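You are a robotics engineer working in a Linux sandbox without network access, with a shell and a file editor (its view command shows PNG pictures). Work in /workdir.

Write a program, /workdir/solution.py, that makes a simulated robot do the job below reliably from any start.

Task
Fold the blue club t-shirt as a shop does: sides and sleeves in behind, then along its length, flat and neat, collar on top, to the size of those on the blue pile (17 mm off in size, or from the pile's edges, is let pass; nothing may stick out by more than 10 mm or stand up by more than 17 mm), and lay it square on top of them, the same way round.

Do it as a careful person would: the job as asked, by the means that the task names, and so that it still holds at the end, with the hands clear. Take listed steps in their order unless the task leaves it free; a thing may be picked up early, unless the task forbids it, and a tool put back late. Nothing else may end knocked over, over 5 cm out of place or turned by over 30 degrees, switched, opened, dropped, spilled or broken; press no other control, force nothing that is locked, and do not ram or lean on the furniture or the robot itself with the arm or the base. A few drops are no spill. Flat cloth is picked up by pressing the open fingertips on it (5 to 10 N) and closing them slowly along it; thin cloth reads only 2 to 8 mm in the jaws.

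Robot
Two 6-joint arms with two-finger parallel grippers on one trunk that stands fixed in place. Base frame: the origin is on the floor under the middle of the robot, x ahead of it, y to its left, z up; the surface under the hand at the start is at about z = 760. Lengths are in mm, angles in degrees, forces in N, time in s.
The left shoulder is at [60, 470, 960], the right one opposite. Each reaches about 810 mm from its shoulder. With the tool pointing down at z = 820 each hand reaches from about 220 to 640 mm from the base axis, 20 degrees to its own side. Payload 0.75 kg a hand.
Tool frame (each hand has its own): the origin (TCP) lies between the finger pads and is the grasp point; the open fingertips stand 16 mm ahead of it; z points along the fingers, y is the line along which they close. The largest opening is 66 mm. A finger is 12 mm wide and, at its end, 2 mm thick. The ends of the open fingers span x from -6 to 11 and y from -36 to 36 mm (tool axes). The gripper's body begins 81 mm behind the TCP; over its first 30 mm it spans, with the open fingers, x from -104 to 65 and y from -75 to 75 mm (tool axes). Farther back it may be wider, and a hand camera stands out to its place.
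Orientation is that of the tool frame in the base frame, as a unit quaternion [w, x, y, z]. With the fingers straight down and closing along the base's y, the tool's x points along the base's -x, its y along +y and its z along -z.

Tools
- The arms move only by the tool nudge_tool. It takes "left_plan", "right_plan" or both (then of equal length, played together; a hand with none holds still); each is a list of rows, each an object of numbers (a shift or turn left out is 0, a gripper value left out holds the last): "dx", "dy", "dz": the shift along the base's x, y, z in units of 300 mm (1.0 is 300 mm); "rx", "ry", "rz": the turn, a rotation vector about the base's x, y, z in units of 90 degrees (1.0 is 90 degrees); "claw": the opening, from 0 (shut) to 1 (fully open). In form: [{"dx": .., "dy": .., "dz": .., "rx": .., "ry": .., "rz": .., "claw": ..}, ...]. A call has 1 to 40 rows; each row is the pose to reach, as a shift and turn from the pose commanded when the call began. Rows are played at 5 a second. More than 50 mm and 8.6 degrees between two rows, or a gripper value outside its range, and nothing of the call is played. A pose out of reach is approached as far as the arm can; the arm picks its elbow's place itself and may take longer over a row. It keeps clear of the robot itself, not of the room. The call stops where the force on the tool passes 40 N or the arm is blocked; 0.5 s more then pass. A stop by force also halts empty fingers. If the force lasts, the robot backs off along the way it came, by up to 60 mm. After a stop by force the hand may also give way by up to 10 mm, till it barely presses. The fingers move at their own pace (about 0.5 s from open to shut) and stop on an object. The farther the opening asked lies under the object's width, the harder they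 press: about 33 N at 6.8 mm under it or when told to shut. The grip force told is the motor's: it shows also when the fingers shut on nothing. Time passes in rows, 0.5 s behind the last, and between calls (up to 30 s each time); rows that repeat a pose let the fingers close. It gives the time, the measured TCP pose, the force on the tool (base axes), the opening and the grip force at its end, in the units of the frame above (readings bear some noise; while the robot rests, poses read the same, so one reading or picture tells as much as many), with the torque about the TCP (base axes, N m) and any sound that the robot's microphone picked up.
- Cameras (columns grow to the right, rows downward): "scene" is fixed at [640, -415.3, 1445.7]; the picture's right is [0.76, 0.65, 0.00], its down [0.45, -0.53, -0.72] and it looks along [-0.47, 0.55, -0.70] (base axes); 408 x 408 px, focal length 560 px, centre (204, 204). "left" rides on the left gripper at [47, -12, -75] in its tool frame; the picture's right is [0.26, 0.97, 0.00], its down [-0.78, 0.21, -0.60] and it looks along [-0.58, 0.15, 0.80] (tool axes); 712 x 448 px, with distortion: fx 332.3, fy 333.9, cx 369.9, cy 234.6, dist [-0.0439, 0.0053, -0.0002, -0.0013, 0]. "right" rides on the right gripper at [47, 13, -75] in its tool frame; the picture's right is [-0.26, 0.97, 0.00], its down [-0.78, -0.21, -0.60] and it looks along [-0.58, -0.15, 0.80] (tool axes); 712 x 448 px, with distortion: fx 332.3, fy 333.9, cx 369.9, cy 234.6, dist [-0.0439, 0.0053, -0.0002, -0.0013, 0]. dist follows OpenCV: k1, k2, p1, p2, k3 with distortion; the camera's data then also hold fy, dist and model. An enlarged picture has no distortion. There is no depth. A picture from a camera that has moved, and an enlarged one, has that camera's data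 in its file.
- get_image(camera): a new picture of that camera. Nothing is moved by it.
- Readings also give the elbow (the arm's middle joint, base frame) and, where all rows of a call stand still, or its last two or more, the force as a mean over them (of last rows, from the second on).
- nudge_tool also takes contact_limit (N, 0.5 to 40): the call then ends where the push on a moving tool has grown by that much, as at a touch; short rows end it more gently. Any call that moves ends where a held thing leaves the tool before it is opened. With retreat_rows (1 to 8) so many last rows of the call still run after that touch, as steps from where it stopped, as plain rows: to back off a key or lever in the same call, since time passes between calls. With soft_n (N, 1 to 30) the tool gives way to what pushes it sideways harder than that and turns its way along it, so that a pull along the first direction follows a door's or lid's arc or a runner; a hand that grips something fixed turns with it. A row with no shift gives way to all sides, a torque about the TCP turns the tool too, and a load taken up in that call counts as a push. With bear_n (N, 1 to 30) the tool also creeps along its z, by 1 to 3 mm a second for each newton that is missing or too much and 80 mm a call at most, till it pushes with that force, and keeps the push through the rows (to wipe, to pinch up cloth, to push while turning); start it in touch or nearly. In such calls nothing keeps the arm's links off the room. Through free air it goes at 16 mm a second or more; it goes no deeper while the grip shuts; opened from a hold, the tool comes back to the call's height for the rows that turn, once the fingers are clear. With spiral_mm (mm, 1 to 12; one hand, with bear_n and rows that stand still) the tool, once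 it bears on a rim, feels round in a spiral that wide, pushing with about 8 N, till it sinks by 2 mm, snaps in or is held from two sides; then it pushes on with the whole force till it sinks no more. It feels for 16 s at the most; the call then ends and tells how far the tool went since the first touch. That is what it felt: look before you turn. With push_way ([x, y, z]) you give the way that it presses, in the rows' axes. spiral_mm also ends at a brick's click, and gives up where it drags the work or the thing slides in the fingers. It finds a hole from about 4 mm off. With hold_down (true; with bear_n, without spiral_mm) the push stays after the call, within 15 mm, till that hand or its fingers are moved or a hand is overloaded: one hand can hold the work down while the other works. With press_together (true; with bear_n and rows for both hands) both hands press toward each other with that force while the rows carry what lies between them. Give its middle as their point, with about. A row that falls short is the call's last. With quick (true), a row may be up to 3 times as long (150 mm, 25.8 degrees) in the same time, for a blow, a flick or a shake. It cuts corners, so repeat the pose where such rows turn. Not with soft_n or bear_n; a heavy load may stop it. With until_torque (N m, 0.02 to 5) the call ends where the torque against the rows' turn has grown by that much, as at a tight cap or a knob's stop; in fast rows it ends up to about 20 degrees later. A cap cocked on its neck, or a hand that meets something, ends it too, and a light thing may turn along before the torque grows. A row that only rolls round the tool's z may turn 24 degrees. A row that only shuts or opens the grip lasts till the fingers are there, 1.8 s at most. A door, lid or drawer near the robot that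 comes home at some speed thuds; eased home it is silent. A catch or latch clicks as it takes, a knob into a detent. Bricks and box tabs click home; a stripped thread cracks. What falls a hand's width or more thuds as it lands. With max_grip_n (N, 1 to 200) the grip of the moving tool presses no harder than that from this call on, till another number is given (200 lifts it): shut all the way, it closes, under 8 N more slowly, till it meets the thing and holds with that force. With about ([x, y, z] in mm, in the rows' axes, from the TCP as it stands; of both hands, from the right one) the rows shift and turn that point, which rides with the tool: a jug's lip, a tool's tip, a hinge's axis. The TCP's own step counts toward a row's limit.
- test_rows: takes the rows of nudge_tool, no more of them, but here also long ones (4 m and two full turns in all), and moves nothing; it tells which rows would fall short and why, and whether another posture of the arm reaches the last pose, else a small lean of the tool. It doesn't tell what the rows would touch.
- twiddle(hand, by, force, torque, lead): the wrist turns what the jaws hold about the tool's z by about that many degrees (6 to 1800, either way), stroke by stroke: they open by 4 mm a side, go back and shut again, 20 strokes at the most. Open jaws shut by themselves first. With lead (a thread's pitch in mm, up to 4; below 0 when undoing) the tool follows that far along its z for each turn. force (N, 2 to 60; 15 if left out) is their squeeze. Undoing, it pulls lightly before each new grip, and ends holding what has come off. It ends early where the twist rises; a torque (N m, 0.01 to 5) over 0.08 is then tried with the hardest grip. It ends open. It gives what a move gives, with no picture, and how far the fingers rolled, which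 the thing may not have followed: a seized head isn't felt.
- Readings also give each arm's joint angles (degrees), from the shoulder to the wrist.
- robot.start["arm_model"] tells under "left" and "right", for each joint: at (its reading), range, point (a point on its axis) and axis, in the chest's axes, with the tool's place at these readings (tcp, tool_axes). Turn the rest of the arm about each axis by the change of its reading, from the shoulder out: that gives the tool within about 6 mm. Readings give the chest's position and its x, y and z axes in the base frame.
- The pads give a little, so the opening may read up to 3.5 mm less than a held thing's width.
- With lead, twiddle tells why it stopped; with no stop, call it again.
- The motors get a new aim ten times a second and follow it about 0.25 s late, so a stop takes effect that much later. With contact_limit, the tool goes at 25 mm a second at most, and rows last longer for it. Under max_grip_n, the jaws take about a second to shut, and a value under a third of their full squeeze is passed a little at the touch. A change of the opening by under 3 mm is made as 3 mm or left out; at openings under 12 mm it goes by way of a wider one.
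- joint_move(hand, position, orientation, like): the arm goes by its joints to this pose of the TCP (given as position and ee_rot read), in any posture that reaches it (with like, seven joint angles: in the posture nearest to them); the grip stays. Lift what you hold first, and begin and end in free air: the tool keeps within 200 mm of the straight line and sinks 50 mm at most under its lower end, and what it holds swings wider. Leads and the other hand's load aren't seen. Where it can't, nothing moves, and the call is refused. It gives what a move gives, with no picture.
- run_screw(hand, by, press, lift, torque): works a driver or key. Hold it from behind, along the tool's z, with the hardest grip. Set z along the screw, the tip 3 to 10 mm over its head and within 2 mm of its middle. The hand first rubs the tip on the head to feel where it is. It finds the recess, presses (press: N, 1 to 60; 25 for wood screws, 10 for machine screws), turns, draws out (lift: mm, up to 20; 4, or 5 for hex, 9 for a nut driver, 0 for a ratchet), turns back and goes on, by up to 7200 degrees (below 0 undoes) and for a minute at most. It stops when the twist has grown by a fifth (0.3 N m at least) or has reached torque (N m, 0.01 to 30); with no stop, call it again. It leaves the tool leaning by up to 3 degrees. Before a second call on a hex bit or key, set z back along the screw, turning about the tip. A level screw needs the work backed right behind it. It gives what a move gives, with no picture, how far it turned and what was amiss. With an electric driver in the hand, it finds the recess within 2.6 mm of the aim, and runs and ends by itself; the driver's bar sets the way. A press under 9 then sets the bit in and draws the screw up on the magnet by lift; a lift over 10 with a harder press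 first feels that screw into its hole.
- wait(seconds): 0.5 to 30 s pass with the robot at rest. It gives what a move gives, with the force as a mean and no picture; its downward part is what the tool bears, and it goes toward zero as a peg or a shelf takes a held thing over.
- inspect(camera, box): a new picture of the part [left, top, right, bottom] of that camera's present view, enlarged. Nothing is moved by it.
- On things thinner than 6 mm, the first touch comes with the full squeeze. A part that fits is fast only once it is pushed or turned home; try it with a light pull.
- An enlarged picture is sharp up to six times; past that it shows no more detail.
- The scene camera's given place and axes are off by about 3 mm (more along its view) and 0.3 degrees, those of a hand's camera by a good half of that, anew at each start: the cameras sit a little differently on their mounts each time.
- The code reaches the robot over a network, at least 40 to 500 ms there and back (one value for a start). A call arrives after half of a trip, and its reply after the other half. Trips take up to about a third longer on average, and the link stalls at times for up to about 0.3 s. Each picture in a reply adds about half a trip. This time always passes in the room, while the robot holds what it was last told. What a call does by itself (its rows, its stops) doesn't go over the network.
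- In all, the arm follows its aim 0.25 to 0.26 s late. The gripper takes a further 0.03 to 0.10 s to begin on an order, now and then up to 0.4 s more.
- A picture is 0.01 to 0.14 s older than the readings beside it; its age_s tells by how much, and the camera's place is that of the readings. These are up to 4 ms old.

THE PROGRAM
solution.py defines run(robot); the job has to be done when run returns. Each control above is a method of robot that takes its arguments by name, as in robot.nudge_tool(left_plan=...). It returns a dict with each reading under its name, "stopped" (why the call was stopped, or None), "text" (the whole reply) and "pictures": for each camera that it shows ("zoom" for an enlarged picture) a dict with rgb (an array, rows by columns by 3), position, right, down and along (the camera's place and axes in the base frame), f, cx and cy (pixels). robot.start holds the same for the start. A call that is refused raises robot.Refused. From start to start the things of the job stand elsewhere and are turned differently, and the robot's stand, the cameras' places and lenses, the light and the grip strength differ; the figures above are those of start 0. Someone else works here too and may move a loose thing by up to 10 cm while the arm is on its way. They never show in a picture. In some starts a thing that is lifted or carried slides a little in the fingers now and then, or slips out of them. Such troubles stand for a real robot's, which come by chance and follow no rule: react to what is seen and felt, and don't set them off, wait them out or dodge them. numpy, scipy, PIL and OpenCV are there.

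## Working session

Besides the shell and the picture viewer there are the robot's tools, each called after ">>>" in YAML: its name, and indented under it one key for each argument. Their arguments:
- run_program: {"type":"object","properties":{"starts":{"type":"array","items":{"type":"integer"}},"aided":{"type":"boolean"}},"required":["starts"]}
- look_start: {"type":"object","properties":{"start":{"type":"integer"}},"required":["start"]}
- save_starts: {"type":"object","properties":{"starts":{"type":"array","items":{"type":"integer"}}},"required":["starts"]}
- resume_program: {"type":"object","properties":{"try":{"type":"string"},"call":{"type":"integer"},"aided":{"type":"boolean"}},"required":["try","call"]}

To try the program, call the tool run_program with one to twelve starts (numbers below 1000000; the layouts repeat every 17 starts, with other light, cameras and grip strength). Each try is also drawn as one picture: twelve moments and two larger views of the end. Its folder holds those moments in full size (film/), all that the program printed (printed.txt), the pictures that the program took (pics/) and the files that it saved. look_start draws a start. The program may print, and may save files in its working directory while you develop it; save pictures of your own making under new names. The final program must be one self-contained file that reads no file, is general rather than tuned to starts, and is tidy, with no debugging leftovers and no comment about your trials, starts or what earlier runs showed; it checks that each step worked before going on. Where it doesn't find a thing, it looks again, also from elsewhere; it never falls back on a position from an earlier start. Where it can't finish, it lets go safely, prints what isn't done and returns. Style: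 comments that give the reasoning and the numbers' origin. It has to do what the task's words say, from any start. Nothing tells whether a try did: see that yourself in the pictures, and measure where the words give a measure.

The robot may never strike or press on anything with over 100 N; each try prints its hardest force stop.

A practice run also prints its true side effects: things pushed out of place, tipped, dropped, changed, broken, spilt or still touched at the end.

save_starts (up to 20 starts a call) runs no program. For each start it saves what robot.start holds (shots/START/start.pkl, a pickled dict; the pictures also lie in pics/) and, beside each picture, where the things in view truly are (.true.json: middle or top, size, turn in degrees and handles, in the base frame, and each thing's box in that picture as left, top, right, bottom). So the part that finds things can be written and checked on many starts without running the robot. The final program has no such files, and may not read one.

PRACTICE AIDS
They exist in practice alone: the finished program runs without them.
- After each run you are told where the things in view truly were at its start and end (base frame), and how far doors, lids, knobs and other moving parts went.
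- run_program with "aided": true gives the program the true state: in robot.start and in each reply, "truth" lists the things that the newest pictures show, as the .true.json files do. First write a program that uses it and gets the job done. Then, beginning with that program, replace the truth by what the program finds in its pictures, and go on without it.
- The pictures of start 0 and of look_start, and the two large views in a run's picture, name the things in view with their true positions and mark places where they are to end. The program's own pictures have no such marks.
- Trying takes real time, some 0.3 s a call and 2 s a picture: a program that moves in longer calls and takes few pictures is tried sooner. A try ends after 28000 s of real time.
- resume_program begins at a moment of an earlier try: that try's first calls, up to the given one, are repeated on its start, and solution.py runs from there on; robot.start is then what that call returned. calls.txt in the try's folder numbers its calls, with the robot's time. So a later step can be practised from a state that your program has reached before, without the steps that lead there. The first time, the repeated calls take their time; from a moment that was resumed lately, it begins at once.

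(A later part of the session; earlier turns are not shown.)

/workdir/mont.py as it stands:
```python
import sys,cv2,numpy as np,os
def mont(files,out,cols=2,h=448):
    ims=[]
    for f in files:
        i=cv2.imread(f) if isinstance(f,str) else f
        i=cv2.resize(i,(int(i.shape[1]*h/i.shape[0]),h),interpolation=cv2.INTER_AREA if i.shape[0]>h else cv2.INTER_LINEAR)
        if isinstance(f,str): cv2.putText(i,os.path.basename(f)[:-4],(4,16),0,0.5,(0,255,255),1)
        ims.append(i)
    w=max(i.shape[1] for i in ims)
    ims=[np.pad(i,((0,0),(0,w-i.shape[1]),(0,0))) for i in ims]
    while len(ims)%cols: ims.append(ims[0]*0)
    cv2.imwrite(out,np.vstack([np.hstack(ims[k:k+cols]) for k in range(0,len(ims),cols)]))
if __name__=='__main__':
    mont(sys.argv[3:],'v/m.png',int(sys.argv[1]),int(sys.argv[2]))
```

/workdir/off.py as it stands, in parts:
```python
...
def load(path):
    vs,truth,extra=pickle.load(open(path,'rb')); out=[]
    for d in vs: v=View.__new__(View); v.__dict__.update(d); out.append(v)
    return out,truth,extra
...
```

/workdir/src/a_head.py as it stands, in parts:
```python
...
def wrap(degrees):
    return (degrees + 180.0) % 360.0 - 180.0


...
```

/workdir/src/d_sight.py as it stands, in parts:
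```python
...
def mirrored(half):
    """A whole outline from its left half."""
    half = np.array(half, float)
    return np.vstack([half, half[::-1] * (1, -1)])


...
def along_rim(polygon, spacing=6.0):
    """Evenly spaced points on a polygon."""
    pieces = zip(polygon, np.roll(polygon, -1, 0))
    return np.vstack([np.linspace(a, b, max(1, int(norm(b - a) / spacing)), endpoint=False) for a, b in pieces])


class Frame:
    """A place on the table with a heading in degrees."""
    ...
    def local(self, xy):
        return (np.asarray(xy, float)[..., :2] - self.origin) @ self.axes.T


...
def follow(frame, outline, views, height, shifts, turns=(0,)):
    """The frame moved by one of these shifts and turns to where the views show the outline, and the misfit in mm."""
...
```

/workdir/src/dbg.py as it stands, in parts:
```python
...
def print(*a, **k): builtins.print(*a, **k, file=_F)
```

View /workdir/v/m.png

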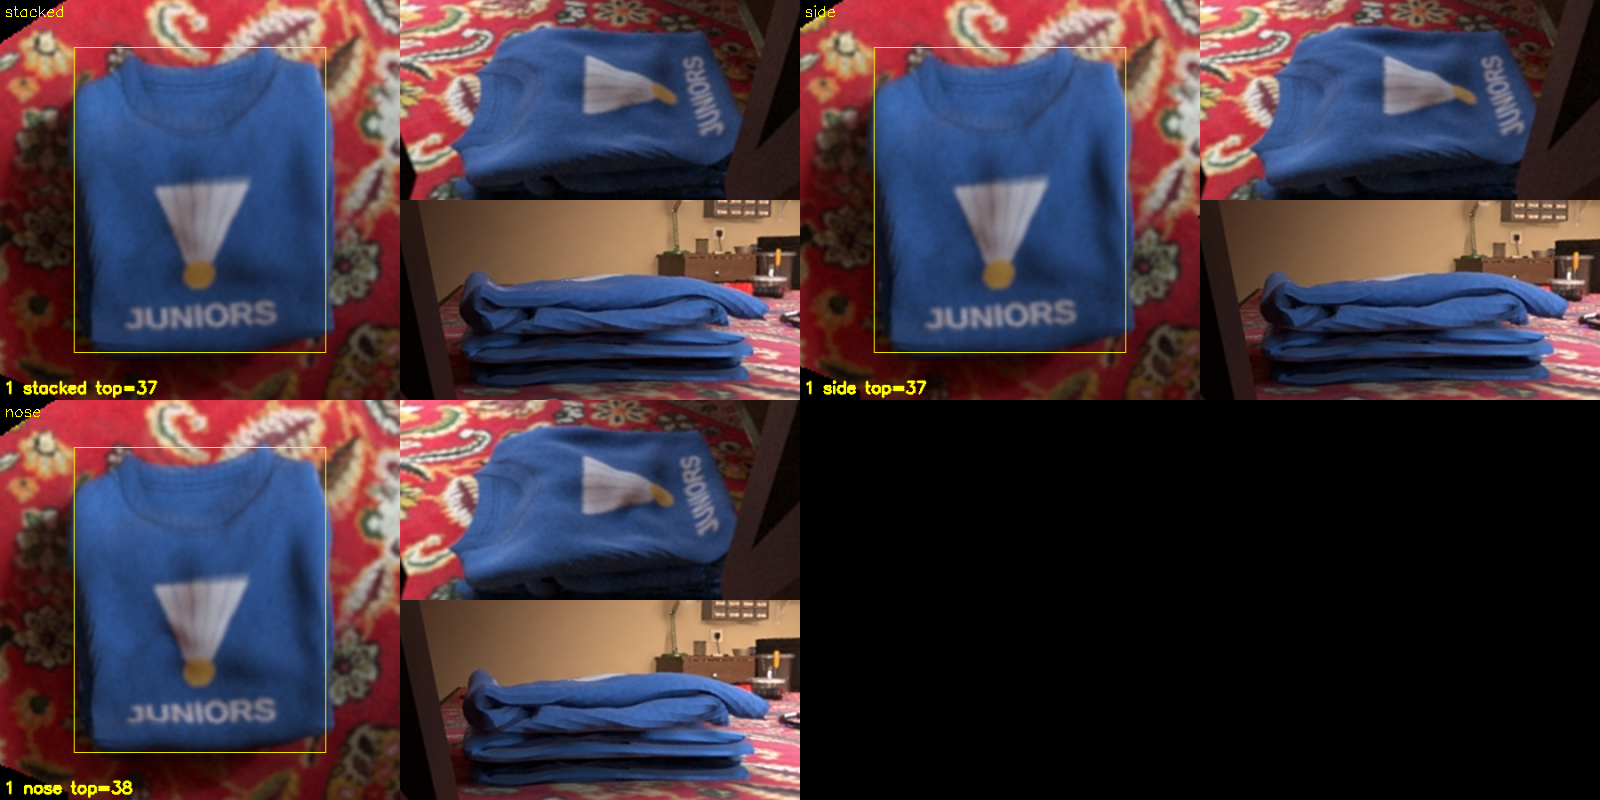

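```bash
cd /workdir; for k in 0 4 6 8 10 11 13 14; do echo "== $k"; grep -v '^   #' runs/042_start$k/log.txt | grep 'DBG pile \[\|DBG pushed\|DBG low \|TROUBLE in\|^stacked pile\|^home' | sed 's/array//g; s/np.float64//g' | cut -c1-150; done
```

```text
== 0
DBG pile [568.4 215.4   1.3] [(([572., 216.]), 1.0, 0, 791.0), (([582., 219.]), -2.0, 0, 770.0)]
DBG low True [717.8 221.8 805. ] -8.874627932133246
DBG low True [718.7 221.6 778.1] -8.985286426790488
DBG low True [610.  219.9 769.8] -3.725208477730818
DBG low False [542.8 218.7 781.6] 0.0248040807103815
DBG pushed 180.0 150.0 0.0 [418.4 211.9   1.3]
DBG pile [421.2 191.4  10.2] [(([419., 191.]), 11.0, 0, 791.0), (([439., 205.]), 7.0, 0, 770.0)]
DBG low True [395.5 325.4 822.1] -0.3232183611163434
DBG low True [393.6 326.5 789.4] -0.33493997480629106
TROUBLE in push a move was stopped: stopped in row 4 (left hand): the force on the tool passed its limit at 40 N (the readings are from after the stop
DBG pushed 270.0 30.0 -7.199999999999999 [421.2 191.4  10.2]
DBG pile [421.3 191.1  10.1] [(([419., 191.]), 11.0, 0, 791.0), (([439., 205.]), 7.0, 0, 770.0)]
DBG low True [392.7 327.8 817.1] -0.05746795884802883
DBG low True [397.3 324.2 788.3] 0.3097734635774142
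DBG low False [424.6 267.9 763.7] 0.01990464682670995
DBG pushed 270.0 30.0 -7.199999999999999 [424.7 161.3   2.9]
DBG pile [424.1 165.1   5.2] [(([420., 164.]), 5.0, 0, 791.0), (([441., 174.]), 2.0, 0, 770.0)]
stacked pile [(([420., 164.]), 5.0, 0, 791.0), (([441., 174.]), 2.0, 0, 770.0)] seen [424.1 165.1   5.2]
DBG low False [269.  157.4 815.9] 0.9569291215500203
DBG low False [269.  157.  783.1] 0.569233324521588
TROUBLE in push a move was stopped: stopped in row 6 (left hand): the force on the tool passed its limit at 43 N (the readings are from after the stop
DBG pushed 0.0 140.0 -16.8 [424.1 165.1   5.2]
DBG pile [445.  161.1 -77.6] [(([420., 164.]), 5.0, 0, 791.0), (([441., 174.]), 2.0, 0, 770.0)]
DBG low True [405.1 311.8 815.2] -1.1730030531620734
DBG low True [406.1 312.5 785.1] -0.8542357688324036
DBG low False [416.7 225.2 762.7] 0.11062779039178887
DBG low False [423.8 134.4 762.3] 0.368001844291563
DBG pushed 0.0 130.0 31.2 [506.1  46.4 -46.4]
DBG pile [502.2  51.4 129.8] [(([480.,  39.]), 37.0, 0, 791.0), (([490.,  52.]), 33.0, 0, 770.0)]
DBG low False [595.2 -67.6 803.8] 2.781860947507743
DBG low False [594.7 -64.4 800.1] 2.691451495527615
TROUBLE in push a move was stopped: stopped in row 5 (left hand): the force on the tool passed its limit at 40 N (the readings are from after the stop
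DBG pushed 0.0 220.0 -52.8 [502.2  51.4 129.8]
DBG pile [460.4 121.2 117.4] [(([439., 124.]), 20.0, 0, 791.0), (([469.,  87.]), 25.0, 0, 770.0)]
DBG low True [527.2 -11.  816.1] 5.519765441776253
DBG low True [527.  -10.6 781.9] 5.330857229358865
DBG low True [468.9  54.3 773.8] 1.8693624117343413
DBG low True [425.1 127.3 767. ] -0.15473157501158916
DBG low True [406.4 215.2 768.5] -0.06319165510240694
DBG low True [418.7 307.8 770.6] 0.2886514558663005
DBG pushed 0.0 280.0 -67.2 [490.5 399.6  50.2]
DBG pile [ 488.7  399.3 -123. ] [(([486., 428.]), -42.0, 0, 791.0), (([470., 394.]), -37.0, 0, 770.0)]
home pile [(([486., 428.]), -42.0, 0, 791.0), (([470., 394.]), -37.0, 0, 770.0)] home [568.4 215.4   1.3]
home corners [[-105.0, -134.0], [100.0, -99.0], [59.0, 100.0], [-118.0, 49.0]] neck [104.3  -9.7] top 34.0
== 4
DBG pile [466.2 293.3 -27.5] [(([464., 293.]), -27.0, 0, 791.0), (([473., 297.]), -30.0, 0, 770.0)]
DBG low True [519.6 411.7 817.5] -0.5265150645631047
DBG low True [526.5 411.8 790.1] 0.11118694755936392
DBG low False [465.3 323.7 763. ] 0.06944235527956527
DBG low False [428.7 242.7 763.3] 0.10775543711215205
DBG pushed 270.0 150.0 27.0 [429.8 147.7  -0.5]
DBG pile [432.3 144.1  -0.5] [(([432., 144.]), -1.0, 0, 791.0), (([442., 144.]), -3.0, 0, 770.0)]
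stacked pile [(([432., 143.]), -1.0, 0, 791.0), (([442., 144.]), -3.0, 0, 770.0)] seen [432.3 144.1  -0.5]
DBG low True [427.9  13.6 808. ] 3.3965121952926394
DBG low True [430.7  16.2 779.1] 3.151173576243023
DBG low True [414.2 120.5 766.8] -0.2936145826859332
DBG low True [424.5 202.7 765.8] -0.12440716065969026
DBG pushed 90.0 150.0 -27.0 [468.5 289.7 -27.5]
DBG pile [ 480.   296.8 -110.3] [(([464., 297.]), -23.0, 0, 791.0), (([471., 293.]), -26.0, 0, 770.0)]
DBG low True [602.1 253.  811.2] -0.3322453190440175
DBG low True [601.1 252.6 780.4] -0.14528453668864638
DBG low True [539.6 289.  761.7] 0.1670480447037579
DBG low True [489.1 313.9 766.7] 0.20704227435537803
DBG pushed 270.0 90.0 21.599999999999998 [391.2 311.7 -88.7]
DBG pile [371.5 333.3  93.2] [(([358., 318.]), 4.0, 0, 791.0), (([372., 316.]), 1.0, 0, 770.0)]
DBG low True [376.1 183.7 815.8] -0.4892618527333441
DBG low True [379.6 180.2 787.9] -0.18246026967145704
DBG low True [350.7 268.9 765.3] -0.3205852582869843
DBG low True [343.  353.3 765.5] 0.10766262277190841
DBG low True [354.5 417.5 764.4] 0.24724414023096178
DBG low True [380.  481.3 763.9] -0.061100541321358524
DBG pushed 0.0 240.0 -57.599999999999994 [475.2 549.8  35.6]
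== 6
DBG pile [426.6 359.4  -1.6] [(([427., 360.]), -2.0, 0, 791.0), (([437., 360.]), -5.0, 0, 770.0)]
DBG low True [416.7 495.  816.6] -0.3977200424717441
DBG low True [424.6 492.2 785.4] -0.17909902254644897
DBG low False [430.7 407.2 765.5] 0.21030050985338475
DBG low False [434.7 346.9 764.9] 0.29454500278401435
DBG low False [430.2 273.4 764.7] 0.3852412685633256
DBG pushed 270.0 180.0 0.0 [421.7 179.5  -1.6]
DBG pile [424.6 167.4  -2. ] [(([426., 164.]), -3.0, 0, 791.0), (([436., 171.]), -5.0, 0, 770.0)]
stacked pile [(([426., 164.]), -3.0, 0, 791.0), (([436., 171.]), -5.0, 0, 770.0)] seen [424.6 167.4  -2. ]
DBG low True [415.8  37.6 808.5] 0.6971421984989925
DBG low True [417.8  37.4 776.7] 0.5542386762800496
DBG low True [418.7 122.  764.9] 0.01834373928799842
DBG low True [424.7 202.4 765. ] -0.03686135867302844
DBG low True [428.6 259.8 767.2] -0.03490844862483745
DBG pushed 90.0 190.0 0.0 [431.4 357.3  -2. ]
DBG pile [444.2 374.2 -83.1] [(([431., 362.]), 2.0, 0, 791.0), (([442., 359.]), 0.0, 0, 770.0)]
DBG low True [571.  390.4 810.3] 0.08168922673005581
DBG low True [576.9 389.8 787. ] -0.0674516895508111
DBG low True [474.7 399.8 763.1] 0.1966026040505399
DBG pushed 270.0 60.0 14.399999999999999 [386.  359.6 -68.7]
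DBG pile [372.8 353.8 -73.4] [(([364., 340.]), 14.0, 0, 791.0), (([376., 345.]), 12.0, 0, 770.0)]
DBG low True [241.3 320.2 818.9] 0.06313576422496521
DBG low False [246.1 316.4 789.5] 0.16621689971769626
TROUBLE in push a move was stopped: stopped in row 3 (left hand): the force on the tool passed its limit at 71 N (the readings are from after the stop
DBG pushed 90.0 40.0 9.6 [372.8 353.8 -73.4]
DBG pile [359.8 371.2  24.7] [(([373., 343.]), 16.0, 0, 791.0), (([376., 345.]), 12.0, 0, 770.0)]
DBG low True [216.5 305.4 817.1] 0.11964953634448915
DBG low False [218.3 308.  800.7] 0.09675318673341103
TROUBLE in push an arm has fallen short
DBG pushed 0.0 70.0 -16.8 [359.8 371.2  24.7]
DBG pile [359.6 369.9  25.4] [(([373., 343.]), 16.0, 0, 791.0), (([376., 345.]), 12.0, 0, 770.0)]
home pile [(([373., 343.]), 16.0, 0, 791.0), (([376., 345.]), 12.0, 0, 770.0)] home [426.6 359.4  -1.6]
home corners [[-131.0, 93.0], [-122.0, -81.0], [83.0, -63.0], [70.0, 116.0]] neck [84.9 27.7] top 33.0
== 8
DBG pile [514.9 262.7  17.3] [(([517., 263.]), 17.0, 0, 791.0), (([527., 274.]), 14.0, 0, 770.0)]
DBG low True [658.3 309.3 814.7] -6.189191133319377
DBG low True [657.  309.6 778.9] -5.605712041402086
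DBG low True [578.4 280.6 765.9] 0.38018019909348344
DBG low False [527.  259.9 767.7] 0.24908161565410217
DBG pushed 180.0 110.0 -6.6 [408.2 236.   10.7]
DBG pile [400.2 232.2  13.6] [(([401., 233.]), 13.0, 0, 791.0), (([410., 245.]), 10.0, 0, 770.0)]
DBG low True [358.4 359.5 822.2] -0.9047331763401114
DBG low True [367.5 358.  790.1] -0.42143187380670666
DBG low False [409.  290.7 761.7] 0.0330155852264736
DBG pushed 270.0 50.0 -12.0 [406.9 182.6   1.6]
DBG pile [401.9 186.5   1.7] [(([403., 187.]), 1.0, 0, 791.0), (([412., 191.]), -1.0, 0, 770.0)]
stacked pile [(([403., 187.]), 1.0, 0, 791.0), (([412., 191.]), -1.0, 0, 770.0)] seen [401.9 186.5   1.7]
DBG low True [402.3  53.7 810.2] -0.2277350687444451
DBG low True [403.7  54.9 780.9] -0.24258357115141524
DBG low True [412.1 137.8 762.3] -0.07476097996794917
DBG pushed 90.0 50.0 9.0 [396.5 236.2  10.7]
DBG pile [405.5 240.1  12.8] [(([394., 242.]), 13.0, 0, 791.0), (([404., 249.]), 9.0, 0, 770.0)]
DBG low True [254.7 217.6 819.4] 0.5328566766230337
DBG low True [255.8 211.4 788.8] 0.15280373369710504
DBG low False [337.8 213.2 762.4] 0.05251105651397521
DBG low False [396.9 224.5 762.4] -0.15385930762568467
DBG pushed 0.0 110.0 6.6 [511.2 270.5  19.4]
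DBG pile [523.3 267.7  17.5] [(([509., 268.]), 19.0, 0, 791.0), (([509., 272.]), 17.0, 0, 770.0)]
home pile [(([509., 268.]), 19.0, 0, 791.0), (([509., 272.]), 17.0, 0, 770.0)] home [514.9 262.7  17.3]
home corners [[-113.0, 87.0], [-107.0, -86.0], [120.0, -65.0], [91.0, 107.0]] neck [110.   -9.3] top 38.0
== 10
DBG pile [501.8 251.3  -5.2] [(([503., 250.]), -5.0, 0, 791.0), (([513., 248.]), -8.0, 0, 770.0)]
DBG low True [508.9 387.3 818.8] -0.6129921427489513
DBG low True [507.3 382.9 787.7] -0.5589688615278181
DBG low False [510.3 306.6 764.2] 0.19303363218852973
DBG low False [504.8 239.3 764.1] -0.009396072819098437
DBG pushed 270.0 110.0 0.0 [491.8 141.8  -5.2]
DBG pile [494.4 142.5  -5.8] [(([497., 139.]), -5.0, 0, 791.0), (([506., 137.]), -8.0, 0, 770.0)]
stacked pile [(([497., 139.]), -6.0, 0, 791.0), (([506., 137.]), -8.0, 0, 770.0)] seen [494.4 142.5  -5.8]
== 11
DBG pile [483.2 356.9  15.1] [(([484., 356.]), 14.0, 0, 791.0), (([494., 369.]), 12.0, 0, 770.0)]
DBG low True [624.1 402.1 809.6] -2.7416871108146457
DBG low True [626.2 396.9 782.2] -2.2755282115872566
DBG low True [532.2 346.1 766.4] -0.3540355789567007
DBG pushed 180.0 70.0 -16.8 [413.7 348.8  -1.7]
DBG pile [405.5 340.    1.6] [(([406., 340.]), 1.0, 0, 791.0), (([414., 344.]), -2.0, 0, 770.0)]
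DBG low True [394.6 474.1 820.4] -0.7485479033462186
DBG low True [396.4 472.  788.2] -0.6796693114215182
DBG low False [404.9 387.1 764.5] -0.019051554301901193
DBG low False [409.  337.4 763.7] 0.08398071843022822
DBG low False [412.3 281.2 763.4] 0.11185599300031746
DBG pushed 270.0 160.0 0.0 [410.  180.1   1.6]
DBG pile [416.4 183.2   2.6] [(([417., 183.]), 2.0, 0, 791.0), (([424., 186.]), -1.0, 0, 770.0)]
stacked pile [(([417., 183.]), 2.0, 0, 791.0), (([424., 186.]), -1.0, 0, 770.0)] seen [416.4 183.2   2.6]
DBG low True [261.  181.  815.2] 0.5235142163086955
DBG low True [263.7 175.7 786.8] 0.06778199012541095
TROUBLE in push a move was stopped: stopped in row 4 (left hand): the force on the tool passed its limit at 44 N (the readings are from after the stop
DBG pushed 0.0 90.0 0.0 [416.4 183.2   2.6]
DBG pile [413.6 187.1   1.3] [(([417., 183.]), 2.0, 0, 791.0), (([424., 186.]), -1.0, 0, 770.0)]
DBG low True [409.5  57.4 806. ] -0.8589882190007238
DBG low True [412.5  57.9 779. ] -0.5701263524405361
DBG low True [414.6 161.8 761.2] 0.023479007080436175
DBG low True [415.1 241.2 764. ] -0.20765890949078739
DBG pushed 90.0 150.0 9.0 [398.6 336.4  10.3]
DBG pile [392.6 348.1   7.3] [(([402., 344.]), 13.0, 0, 791.0), (([410., 348.]), 12.0, 0, 770.0)]
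DBG low True [368.7 478.6 818.5] -0.45900409365644923
DBG low True [374.2 479.6 788.4] 0.006646379807293182
DBG low False [377.1 437.2 762.3] -0.19781776425593564
DBG pushed 270.0 10.0 2.4 [394.1 338.2   9.7]
DBG pile [395.4 343.7   9. ] [(([401., 338.]), 12.0, 0, 791.0), (([410., 348.]), 12.0, 0, 770.0)]
DBG low True [238.5 323.  817.8] 0.22891157744226828
DBG low True [247.  316.4 789.7] -0.3566043995246496
TROUBLE in push a move was stopped: stopped in row 3 (left hand): the force on the tool passed its limit at 47 N (the readings are from after the stop
DBG pushed 0.0 90.0 5.3999999999999995 [395.4 343.7   9. ]
DBG pile [396.8 344.1  10. ] [(([401., 338.]), 12.0, 0, 791.0), (([410., 348.]), 12.0, 0, 770.0)]
home pile [(([401., 338.]), 12.0, 0, 791.0), (([410., 348.]), 12.0, 0, 770.0)] home [483.2 356.9  15.1]
home corners [[-110.0, 95.0], [-121.0, -84.0], [70.0, -83.0], [70.0, 100.0]] neck [85.6  8.4] top 45.0
== 13
DBG pile [590.4 356.8  26.9] [(([594., 359.]), 26.0, 0, 791.0), (([601., 364.]), 23.0, 0, 770.0)]
DBG low True [719.8 433.7 812.2] -9.620547578305434
DBG low True [722.7 424.3 784.1] -9.277894878687341
DBG low True [654.1 368.1 765.5] -3.763926274433911
DBG low True [597.8 328.2 772.1] -0.11953253572044586
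DBG pushed 180.0 120.0 -28.799999999999997 [473.2 330.9  -1.9]
DBG pile [463.1 315.6   7.7] [(([463., 318.]), 7.0, 0, 791.0), (([478., 328.]), 4.0, 0, 770.0)]
DBG low True [437.8 451.5 818.1] -0.44602879535704965
DBG low True [443.  447.6 789.5] -0.1043013733607141
DBG low False [465.5 377.  762.1] 0.08981150039088438
DBG low False [475.1 305.1 762.7] 0.07529784406931204
DBG low False [484.4 253.3 762.1] 0.36407964863061776
DBG pushed 270.0 160.0 -9.6 [471.3 155.8  -1.9]
DBG pile [478.9 150.2  -1.5] [(([479., 151.]), -2.0, 0, 791.0), (([494., 155.]), -4.0, 0, 770.0)]
stacked pile [(([479., 151.]), -2.0, 0, 791.0), (([494., 155.]), -4.0, 0, 770.0)] seen [478.9 150.2  -1.5]
DBG low True [468.9  19.5 804.3] 5.905237735886291
DBG low True [473.7  23.  776.7] 5.537425239165057
DBG low True [474.1 102.4 766. ] -0.4174255161194032
DBG low True [480.7 177.  765.4] -0.2235146100799776
DBG low True [481.1 232.9 766.1] 0.232634561349946
DBG pushed 90.0 180.0 0.0 [483.5 330.2  -1.5]
DBG pile [478.2 339.4  -3.9] [(([481., 345.]), 4.0, 0, 791.0), (([500., 335.]), 0.0, 0, 770.0)]
DBG low True [483.4 472.8 818.8] -0.3856603364641729
DBG low True [482.7 472.1 784.5] -0.3024087697171076
DBG low False [478.9 430.1 762.3] -0.012548371188176827
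DBG pushed 270.0 10.0 2.4 [477.8 329.4  -1.5]
DBG pile [479.7 332.5   0.8] [(([473., 331.]), 1.0, 0, 791.0), (([499., 334.]), 0.0, 0, 770.0)]
DBG low True [318.9 333.4 820.6] 0.33278304683565263
DBG low False [326.8 331.9 789.2] 0.24947893548317412
TROUBLE in push a move was stopped: stopped in row 4 (left hand): the force on the tool passed its limit at 58 N (the readings are from after the stop
DBG pushed 0.0 110.0 26.4 [479.7 332.5   0.8]
DBG pile [480.1 332.3   0.8] [(([473., 331.]), 1.0, 0, 791.0), (([499., 334.]), 0.0, 0, 770.0)]
DBG low True [318.7 333.1 814.9] -0.11158312971255488
DBG low False [326.  330.4 783. ] 0.058965962145854374
TROUBLE in push a move was stopped: stopped in row 7 (left hand): the force on the tool passed its limit at 46 N (the readings are from after the stop
DBG pushed 0.0 110.0 26.4 [480.1 332.3   0.8]
DBG pile [492.8 331.3   5.2] [(([499., 331.]), 4.0, 0, 791.0), (([502., 335.]), 1.0, 0, 770.0)]
home pile [(([499., 331.]), 4.0, 0, 791.0), (([502., 335.]), 1.0, 0, 770.0)] home [590.4 356.8  26.9]
home corners [[-118.0, 78.0], [-145.0, -80.0], [58.0, -89.0], [59.0, 94.0]] neck [ 69.4 -10.9] top 33.0
== 14
DBG pile [573.5 223.2 -16.2] [(([577., 222.]), -17.0, 0, 791.0), (([587., 223.]), -19.0, 0, 770.0)]
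DBG low True [604.  351.4 815.5] -0.6498393133845017
DBG low True [610.9 350.2 789. ] 0.034121981160688
DBG low False [593.2 311.6 763. ] 0.4006090835477829
DBG low False [565.5 238.5 764.2] 0.31700009912697197
DBG pushed 270.0 80.0 14.399999999999999 [560.9 144.2  -1.8]
DBG pile [563.5 134.7   0.1] [(([567., 134.]), -2.0, 0, 791.0), (([577., 134.]), -4.0, 0, 770.0)]
DBG low True [707.7 136.7 803.8] -11.46012745686585
DBG low True [715.6 137.1 787.5] -11.863961948156762
DBG low True [635.8 141.1 771.5] -8.042539920961149
DBG low True [580.7 133.3 767.9] -5.409105841022794
DBG pushed 180.0 100.0 0.0 [463.5 134.5   0.1]
DBG pile [449.4 117.4   4.2] [(([447., 112.]), 8.0, 0, 791.0), (([465., 124.]), 0.0, 0, 770.0)]
stacked pile [(([447., 112.]), 8.0, 0, 791.0), (([465., 124.]), 0.0, 0, 770.0)] seen [449.4 117.4   4.2]
DBG low True [292.3 111.3 815.7] 1.2635798523951114
DBG low True [291.9 109.6 787.1] 0.7823907198716251
DBG low False [364.6 123.5 765.3] -0.38409005868636537
DBG low False [414.8 133.4 763.3] -0.28446775460291174
DBG pushed 0.0 90.0 -21.599999999999998 [538.8 107.2 -17.4]
DBG pile [549.2 104.9  71.6] [(([535.,  98.]), -10.0, 0, 791.0), (([537., 103.]), -14.0, 0, 770.0)]
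DBG low True [670.3  66.4 801.5] -6.723980365541599
DBG low False [673.5  64.6 785.2] -6.985272305875721
DBG low True [599.6  89.2 772.4] -2.3703710986613107
DBG low True [517.9  91.1 769.4] 0.6479160213218017
DBG pushed 90.0 120.0 -28.799999999999997 [448.3 169.8  42.8]
DBG pile [414.7 188.2 -34.3] [(([398., 179.]), -36.0, 0, 792.0), (([418., 169.]), -37.0, 0, 770.0)]
DBG low True [335.7  83.6 816.7] 1.0652677630248826
DBG low True [336.1  83.3 785.7] 0.6958282941279016
DBG low False [378.2 125.7 763.7] 0.06344266850197978
DBG low False [423.9 182.9 764.8] 0.11333529268541707
DBG pushed 90.0 90.0 10.799999999999999 [458.1 267.  -23.5]
DBG pile [458.8 272.6 -21.7] [(([451., 283.]), -19.0, 0, 791.0), (([473., 269.]), -21.0, 0, 770.0)]
DBG low True [309.7 331.1 818.7] -0.2933826684802143
DBG low True [312.8 329.8 787.8] 0.21924657252645796
TROUBLE in push a move was stopped: stopped in row 5 (left hand): the force on the tool passed its limit at 50 N (the readings are from after the stop
DBG pushed 0.0 120.0 7.199999999999999 [458.8 272.6 -21.7]
DBG pile [459.5 271.4 -21.9] [(([456., 281.]), -17.0, 0, 791.0), (([473., 269.]), -21.0, 0, 770.0)]
home pile [(([456., 281.]), -17.0, 0, 791.0), (([473., 269.]), -21.0, 0, 770.0)] home [573.5 223.2 -16.2]
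home corners [[-127.0, -74.0], [95.0, -78.0], [92.0, 107.0], [-105.0, 96.0]] neck [ 85.8 -24. ] top 35.0
```

```bash
cd /workdir && cat > t32.py <<'E'
from off import *
rng=np.random.default_rng(0)
BOX=along_rim(mirrored([(-112,80),(-104,92),(85,94),(106,60)]),8)
sh=np.mgrid[-48:49:3.,-48:49:3.].reshape(2,-1).T
for k in (0,1,4,6,8,11,13,14):
    n=int([l for l in open(f'runs/042_start{k}/log.txt') if l.startswith('state ready')][0].split()[-1])
    for f in sorted(glob.glob(f'runs/042_start{k}/pile*.views')):
        if int(f.split('pile')[1][:-6])<n: continue
        V,T,X=load(f)
        P=sorted([t for t in T if t['name'].startswith('folded')],key=lambda t:-t['centre'][2])[0]; F=Frame(P['centre'][:2],P['yaw']+90)
        G=Frame(F.origin+rng.uniform(-25,25,2),F.angle+rng.uniform(-12,12)); t0=time.time()
        R,m=follow(G,BOX,V,50,sh,range(-21,22,3))
        print(k,f[-13:],'err',F.local(R.origin),round(wrap(R.angle-F.angle)),'misfit',round(m,1),round(time.time()-t0,1))
E
python3 t32.py
```

```text
0 pile215.views err [ -3.6 -13.3] -5 misfit 4.6 0.9
0 pile229.views err [ -9.1 -12.4] -2 misfit 4.9 1.0
0 pile245.views err [  0.5 -24.2] 7 misfit 4.4 0.9
0 pile263.views err [-1.8 -8.9] 9 misfit 4.7 0.9
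1 pile176.views err [-7.3  3.4] 0 misfit 3.5 0.8
1 pile188.views err [-7.5  2.1] -2 misfit 3.2 0.5
1 pile199.views err [-7.8 -0.2] -2 misfit 3.3 0.5
1 pile211.views err [-6.9  7.1] 4 misfit 3.3 0.9
4 pile214.views err [-5.4  0.3] -3 misfit 3.5 0.9
4 pile228.views err [-8.1  2.5] -2 misfit 3.8 1.0
4 pile246.views err [-10.5   7. ] -3 misfit 4.3 0.9
6 pile226.views err [-9.6  5.5] 1 misfit 4.0 0.6
6 pile238.views err [-9.1  7.5] -2 misfit 4.1 0.5
6 pile249.views err [-8.8  5.6] -1 misfit 3.9 0.5
6 pile265.views err [-8.9  9.4] 0 misfit 4.0 0.5
8 pile186.views err [-3.1  2.4] 0 misfit 4.1 0.6
8 pile200.views err [0.2 3.1] 1 misfit 3.6 0.6
11 pile199.views err [-9.2  3.4] 1 misfit 3.4 0.6
11 pile213.views err [-8.5  5.7] -1 misfit 3.1 0.5
11 pile225.views err [-11.5   6.5] 1 misfit 3.1 0.7
11 pile236.views err [-10.6   5. ] -1 misfit 2.9 0.6
13 pile178.views err [-12.3  -2.4] 4 misfit 3.8 0.5
13 pile190.views err [-7.  -2.1] 6 misfit 4.2 0.5
13 pile201.views err [-5.7 -2.9] 4 misfit 3.9 0.5
13 pile212.views err [-16.4  -4.1] 6 misfit 4.3 0.5
14 pile187.views err [ 0.7 -5.9] -9 misfit 4.7 0.5
14 pile201.views err [ 4.4 10. ] 3 misfit 4.2 0.5
14 pile215.views err [ 0.1 -4.6] -8 misfit 3.9 0.8
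14 pile226.views err [-3.5 -1.7] -7 misfit 3.9 0.5
```

```bash
cd /workdir && for k in 0 1 2 3 4 6 8 10 11 13 14 15; do echo "== $k"; grep -v '^   #' runs/042_start$k/log.txt | grep 'DBG strip\|DBG slid\|DBG packet\|DBG flip\|DBG far\|DBG hem\|TROUBLE [a-z][a-z][a-z]\|DBG half' | awk '!s[substr($0,1,9)]++ || /TROUBLE|half/' | sed 's/array//g; s/np.float64//g' | cut -c1-230; done
```

```text
== 0
DBG half 3.1 False [391.8  -1.2] 272 [79.7 81.1] 3
DBG half 3.1 False [391.8  -1.2] 272 [79.7 81.1] 3
DBG far hold [ 14.1 306.8] [140.7 242.1] fold [100.3 114.9]
DBG strip [399.    5.5] 274 widths [156.  167.5 175.5 177.  182.5 186.  180. ] hem [ 1.   1.5  2.   2.5 -0.5] collar [401.  400.5 401.5 403.5 408.  411.5 415.5 422.5 431.  421.5 415. ]
DBG hem hold [14.4 11.4] [-63.9  65.9] laid [386.6 207.1] 273.521509582325 top 412.258064516129
DBG slid [ 21. -15.] 3.046281
DBG packet [ 391.5 -128.4] -87 width [185.5 187.  184.5 186.  184.5 181.5] fold [-104.  -105.5 -106.  -106.5 -104.5] collar [102.5  99.  101.  100.   99.   99.5 102.  104.  106.  113.5 118.  115.5 106.5]
DBG flip hold [20.5 19.1] [-72.6  78.1] length 222.5
== 1
DBG half 2.9 False [371.2   4.1] 276 [82.  94.4] 4
DBG half 2.9 False [371.2   4.1] 276 [82.  94.4] 4
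DBG far hold [  6.7 322. ] [137.3 225.3] fold [ 98.  101.6]
DBG strip [379.6   8.1] 275 widths [168.  174.5 177.5 172.  172.5 177.  177. ] hem [-3.5 -2.5 -6.  -7.  -8.5] collar [411.5 416.  422.  424.  418.5 416.5 416.5 416.  419.  423.5 415. ]
DBG hem hold [10.6  2.3] [-68.8  74.7] laid [362.5 207.4] 274.8955616132327 top 418.8225806451613
DBG slid [7.5 6. ] 1.3025216
DBG packet [ 395.6 -114.3] -84 width [189.5 188.  181.5 179.  178.5 177.5] fold [-108. -108. -108. -103. -103.] collar [ 99.5 106.5 113.5 108.  106.5 105.  104.5 104.5 110.5 116.5 114.5 114.5 114.5]
DBG flip hold [18.  22.9] [-77.4  82.8] length 223.6153846153846
== 2
DBG half 6.7 False [335.9  16.8] 278 [59.3 84.3] 14
DBG half 3.3 False [392.    2.2] 267 [102.3  80.5] 8
DBG half 4.6 False [389.3   5.6] 271 [101.2  99.2] 7
TROUBLE the shirt could not be spread out
== 3
TROUBLE the fingers got no hold of the cloth
TROUBLE the shirt could not be spread out
== 4
DBG half 3.6 False [389.6  -0.3] 271 [97.1 92.4] 2
DBG half 3.6 False [389.6  -0.3] 271 [97.1 92.4] 2
DBG far hold [  5.9 303.2] [144.9 231.6] fold [ 82.9 103.6]
DBG strip [382.6   5.8] 273 widths [166.  178.  183.  185.5 182.5 183.  193.5] hem [-8.  -3.5 -3.5 -5.5 -9.5] collar [417.5 423.5 424.5 419.5 418.5 419.  420.  424.5 433.  423.5 416. ]
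DBG hem hold [9.5 2.8] [-69.3  72.9] laid [373.8 206.6] 272.5228529442588 top 422.241935483871
DBG slid [  0. -12.] 1.7277879
DBG packet [ 380.4 -117.9] -90 width [196.  190.  187.  187.  194.5 188.5] fold [-102.  -117.  -106.5 -104.5 -104.5] collar [109.  106.5 101.5  98.5  97.   98.5  98.5  98.5  99.  103.5 110.5 109.  102. ]
DBG flip hold [27.5 17.7] [-75.4  87. ] length 222.9230769230769
TROUBLE the pile is not in view
== 6
DBG half 3.9 False [352.    8.3] 277 [67.9 89.8] 4
DBG half 3.9 False [352.    8.3] 277 [67.9 89.8] 4
TROUBLE the cloth is out of reach
DBG half 3.5 False [386.3   1. ] 269 [95.8 79.8] 4
DBG half 3.5 False [386.3   1. ] 269 [95.8 79.8] 4
DBG far hold [ 25.3 315. ] [151.7 229.3] fold [ 84.2 116.2]
DBG strip [382.6   1.4] 272 widths [161.5 181.  185.5 185.5 182.5 181.  175. ] hem [-10.5  -7.5  -5.   -5.5  -4.5] collar [411.  421.  423.5 418.  414.5 415.5 417.  419.  425.5 422.  412.5]
DBG hem hold [6.2 8.2] [-65.3  69.1] laid [374.1 204.2] 272.39100301040213 top 418.85483870967744
DBG slid [15.  9.] 2.0000517
DBG packet [ 396.7 -128.7] -92 width [187.  190.5 186.  179.5 178.  175. ] fold [ -94.5 -106.  -101.  -101.5 -104. ] collar [103.  111.5 108.5 104.  102.  103.  100.  101.   99.5 100.5 102.  107.5 103. ]
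DBG flip hold [23.3 12.5] [-77.7  77.5] length 214.96153846153845
== 8
DBG half 3.7 False [374.8  -0.3] 274 [84.5 96.7] 5
DBG half 3.7 False [374.8  -0.3] 274 [84.5 96.7] 5
DBG far hold [  0.5 323.5] [137.9 224.5] fold [95.5 99.3]
DBG strip [380.7   5. ] 272 widths [166.  177.  178.  181.  181.  181.5 175. ] hem [ -6.5 -12.5  -7.5  -8.  -13. ] collar [411.  416.  421.5 427.5 420.5 418.  416.  415.  417.  421.  418. ]
DBG hem hold [ 4.8 -3.6] [-70.8  73.1] laid [371.5 201.7] 272.46803554189574 top 419.4193548387097
DBG slid [10.5 12. ] 1.7793803
DBG packet [ 399.2 -125.9] -89 width [188.5 191.5 184.  180.  179.5 178. ] fold [-105.  -107.5 -113.  -108.  -109. ] collar [107.5 108.  113.5 120.  111.5 108.5 103.  106.  104.5 106.  115.  114.  111. ]
DBG flip hold [26.1 16.9] [-73.6  80.6] length 228.65384615384616
== 10
DBG half 2.9 False [402.3   5. ] 270 [88.1 84.5] 5
DBG half 2.9 False [402.3   5. ] 270 [88.1 84.5] 5
DBG far hold [ 26.3 299.8] [149.5 234.4] fold [ 91.9 111.5]
DBG strip [410.6   7.8] 271 widths [179.5 187.  193.  190.5 188.5 187.  178. ] hem [-6.  -4.   0.   0.5 -0.5] collar [410.  418.  426.  417.5 414.5 412.  412.  415.5 421.5 416.5 408.5]
DBG hem hold [ 5.7 16.2] [-73.2  79. ] laid [407.1 206.7] 271.0103234467291 top 416.2096774193548
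DBG slid [  3. -12.] 3.005594
DBG packet [ 401.5 -111.8] -92 width [199.  199.  193.5 190.  184.  179.5] fold [ -96.5 -100.5 -102.  -104.5 -103. ] collar [107.  105.  102.  101.5 102.   99.  100.5 100.5 102.5 105.  109.5 113.5 102.5]
DBG flip hold [26.5 17.3] [-82.4  81.7] length 215.76923076923077
== 11
DBG half 2.9 False [386.    1.5] 270 [91.7 87.4] 8
DBG half 2.9 False [386.    1.5] 270 [91.7 87.4] 8
DBG far hold [ 13.  308.3] [145.6 231.5] fold [ 88.3 108.6]
DBG strip [384.6   2.5] 272 widths [168.  175.  178.  182.5 181.5 190.  177. ] hem [-6.  -3.5 -4.  -4.5 -5. ] collar [405.5 418.5 418.5 416.  415.  417.5 421.  423.  428.5 423.5 415. ]
DBG hem hold [10.3  6.5] [-65.7  73. ] laid [377.4 204.4] 272.0333751581367 top 419.0806451612903
DBG slid [  6. -15.] 2.6102467
DBG packet [ 375.4 -132.8] -90 width [187.  184.  189.5 187.  189.5 187. ] fold [ -95.5  -97.   -97.5 -103.5 -107. ] collar [103.5 106.5 109.5 108.  106.5 102.   91.   91.   92.5  94.   95.5 100.   96.5]
DBG flip hold [17.7 12.5] [-70.3  76.8] length 212.3846153846154
== 13
DBG half 2.3 False [425.9  -2.5] 274 [74.9 87.6] 7
DBG half 2.3 False [425.9  -2.5] 274 [74.9 87.6] 7
DBG far hold [ 15.1 303.2] [143.3 239.5] fold [105.1 108.4]
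DBG strip [436.    0.7] 274 widths [158.  164.5 168.  166.5 166.  165.  177. ] hem [-1.5  0.   0.  -2.5 -3.5] collar [399.  409.5 418.5 415.5 415.  414.5 417.  421.  426.5 430.5 416. ]
DBG hem hold [15.7  8.8] [-60.2  72.3] laid [421.3 230.3] 273.64623837239543 top 417.46774193548384
DBG slid [ 1.5 -9. ] 2.3019218
DBG packet [431.8 -96.1] -88 width [178.5 178.5 176.5 175.5 172.  168. ] fold [ -96.  -101.  -105.5 -113.  -103. ] collar [110.5 108.  107.  106.  104.5 103.5 102.5  98.   97.5 100.  104.  106.  108. ]
DBG flip hold [29.9 10.9] [-73.1  76.5] length 217.5
== 14
DBG half 3.0 False [367.6   0.6] 276 [67.5 85. ] 4
DBG half 3.0 False [367.6   0.6] 276 [67.5 85. ] 4
DBG far hold [ 10.3 320.2] [139.  242.1] fold [112.5 111. ]
DBG strip [392.6   5.7] 273 widths [165.  168.  170.5 169.5 166.5 170.5 176.5] hem [  0.5  -2.5  -6.   -6.5 -11. ] collar [411.  418.  427.5 417.5 415.5 410.5 411.  413.5 419.  423.5 410. ]
DBG hem hold [20.   0.7] [-68.   77.9] laid [384.  207.4] 273.0073511407428 top 417.1290322580645
DBG slid [13.5  0. ] 1.4342141
DBG packet [ 398.6 -131.6] -81 width [186.5 186.5 184.5 181.5 178.5 172.5] fold [-110.  -105.  -102.  -101.5 -104.5] collar [ 93.  102.5  98.   93.5  95.   95.   92.   93.5  95.   98.5 117.  116.5 115. ]
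DBG flip hold [18.  13.1] [-73.2  81.5] length 222.4230769230769
== 15
TROUBLE the shirt could not be spread out
```

```bash
cd /workdir && python3 crop.py packet 042 0 290 -290 40 1.4 3 0 1 4 6 8 10 11 13 14
```

```text
(no output)
```

View /workdir/v/m.png

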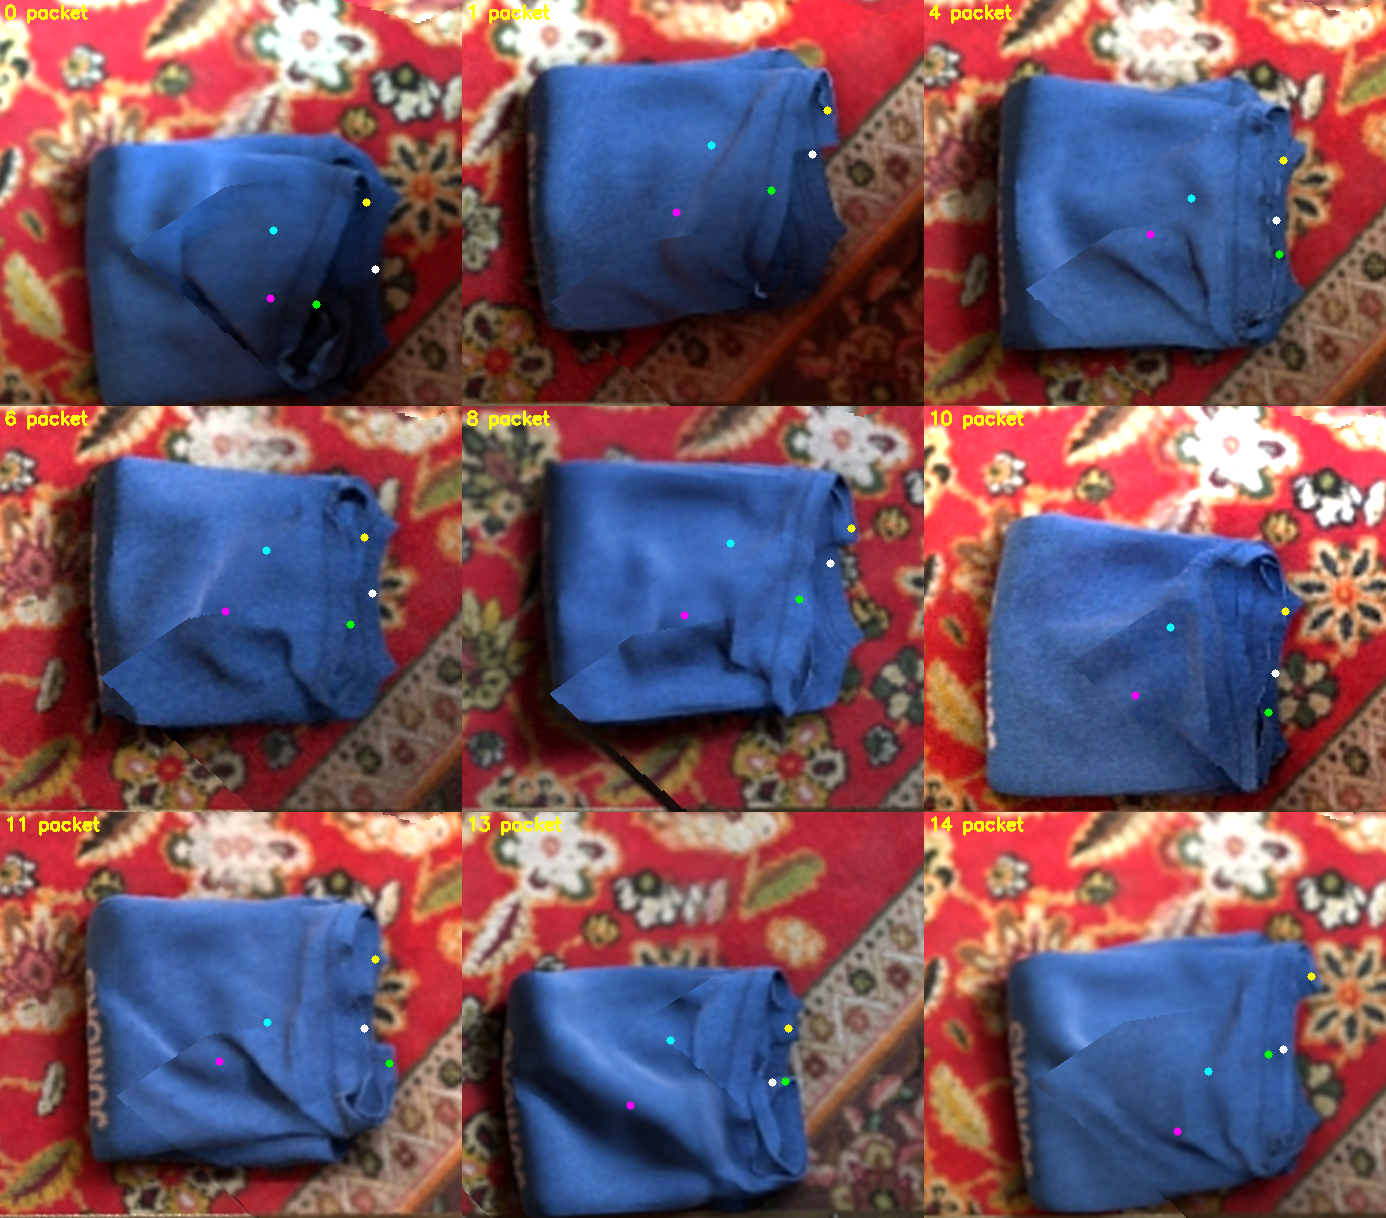

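```bash
cd /workdir && cat > t33.py <<'E'
from off import *
V,T,X=load('runs/046_start1/stacked.views')
mont([np.ascontiguousarray(v.rgb[...,::-1]) for v in V],'v/m.png',4,260)
E
python3 t33.py; for d in runs/0[34]*_start*; do grep -h -m1 'DBG pile score' $d/log.txt 2>/dev/null; done | awk '{print $4}' | sort | uniq -c | tr '\n' ';'; echo; for k in 0 1 4 6 8 10 11 13 14; do sed '/^state ready/q' runs/042_start$k/log.txt | grep 'DBG pile score' | awk '{printf $4" "}'; done
```

```text
      1 0.62;      2 0.63;      2 0.7;      4 0.71;      1 0.72;      4 0.73;      3 0.75;      5 0.76;      7 0.77;      2 0.79;      4 0.8;      3 0.81;      5 0.82;      5 0.83;      1 0.84;
0.83 0.83 0.77 0.79 0.82 0.83 0.8 0.8 0.79 0.79 0.79 0.77 0.77 0.76 0.77 0.8 0.79 0.79 0.77 0.7 0.71 0.71 0.77 0.76 0.75 0.75 0.81 0.81 0.77 0.79 0.7 0.74 0.75 0.73 
```

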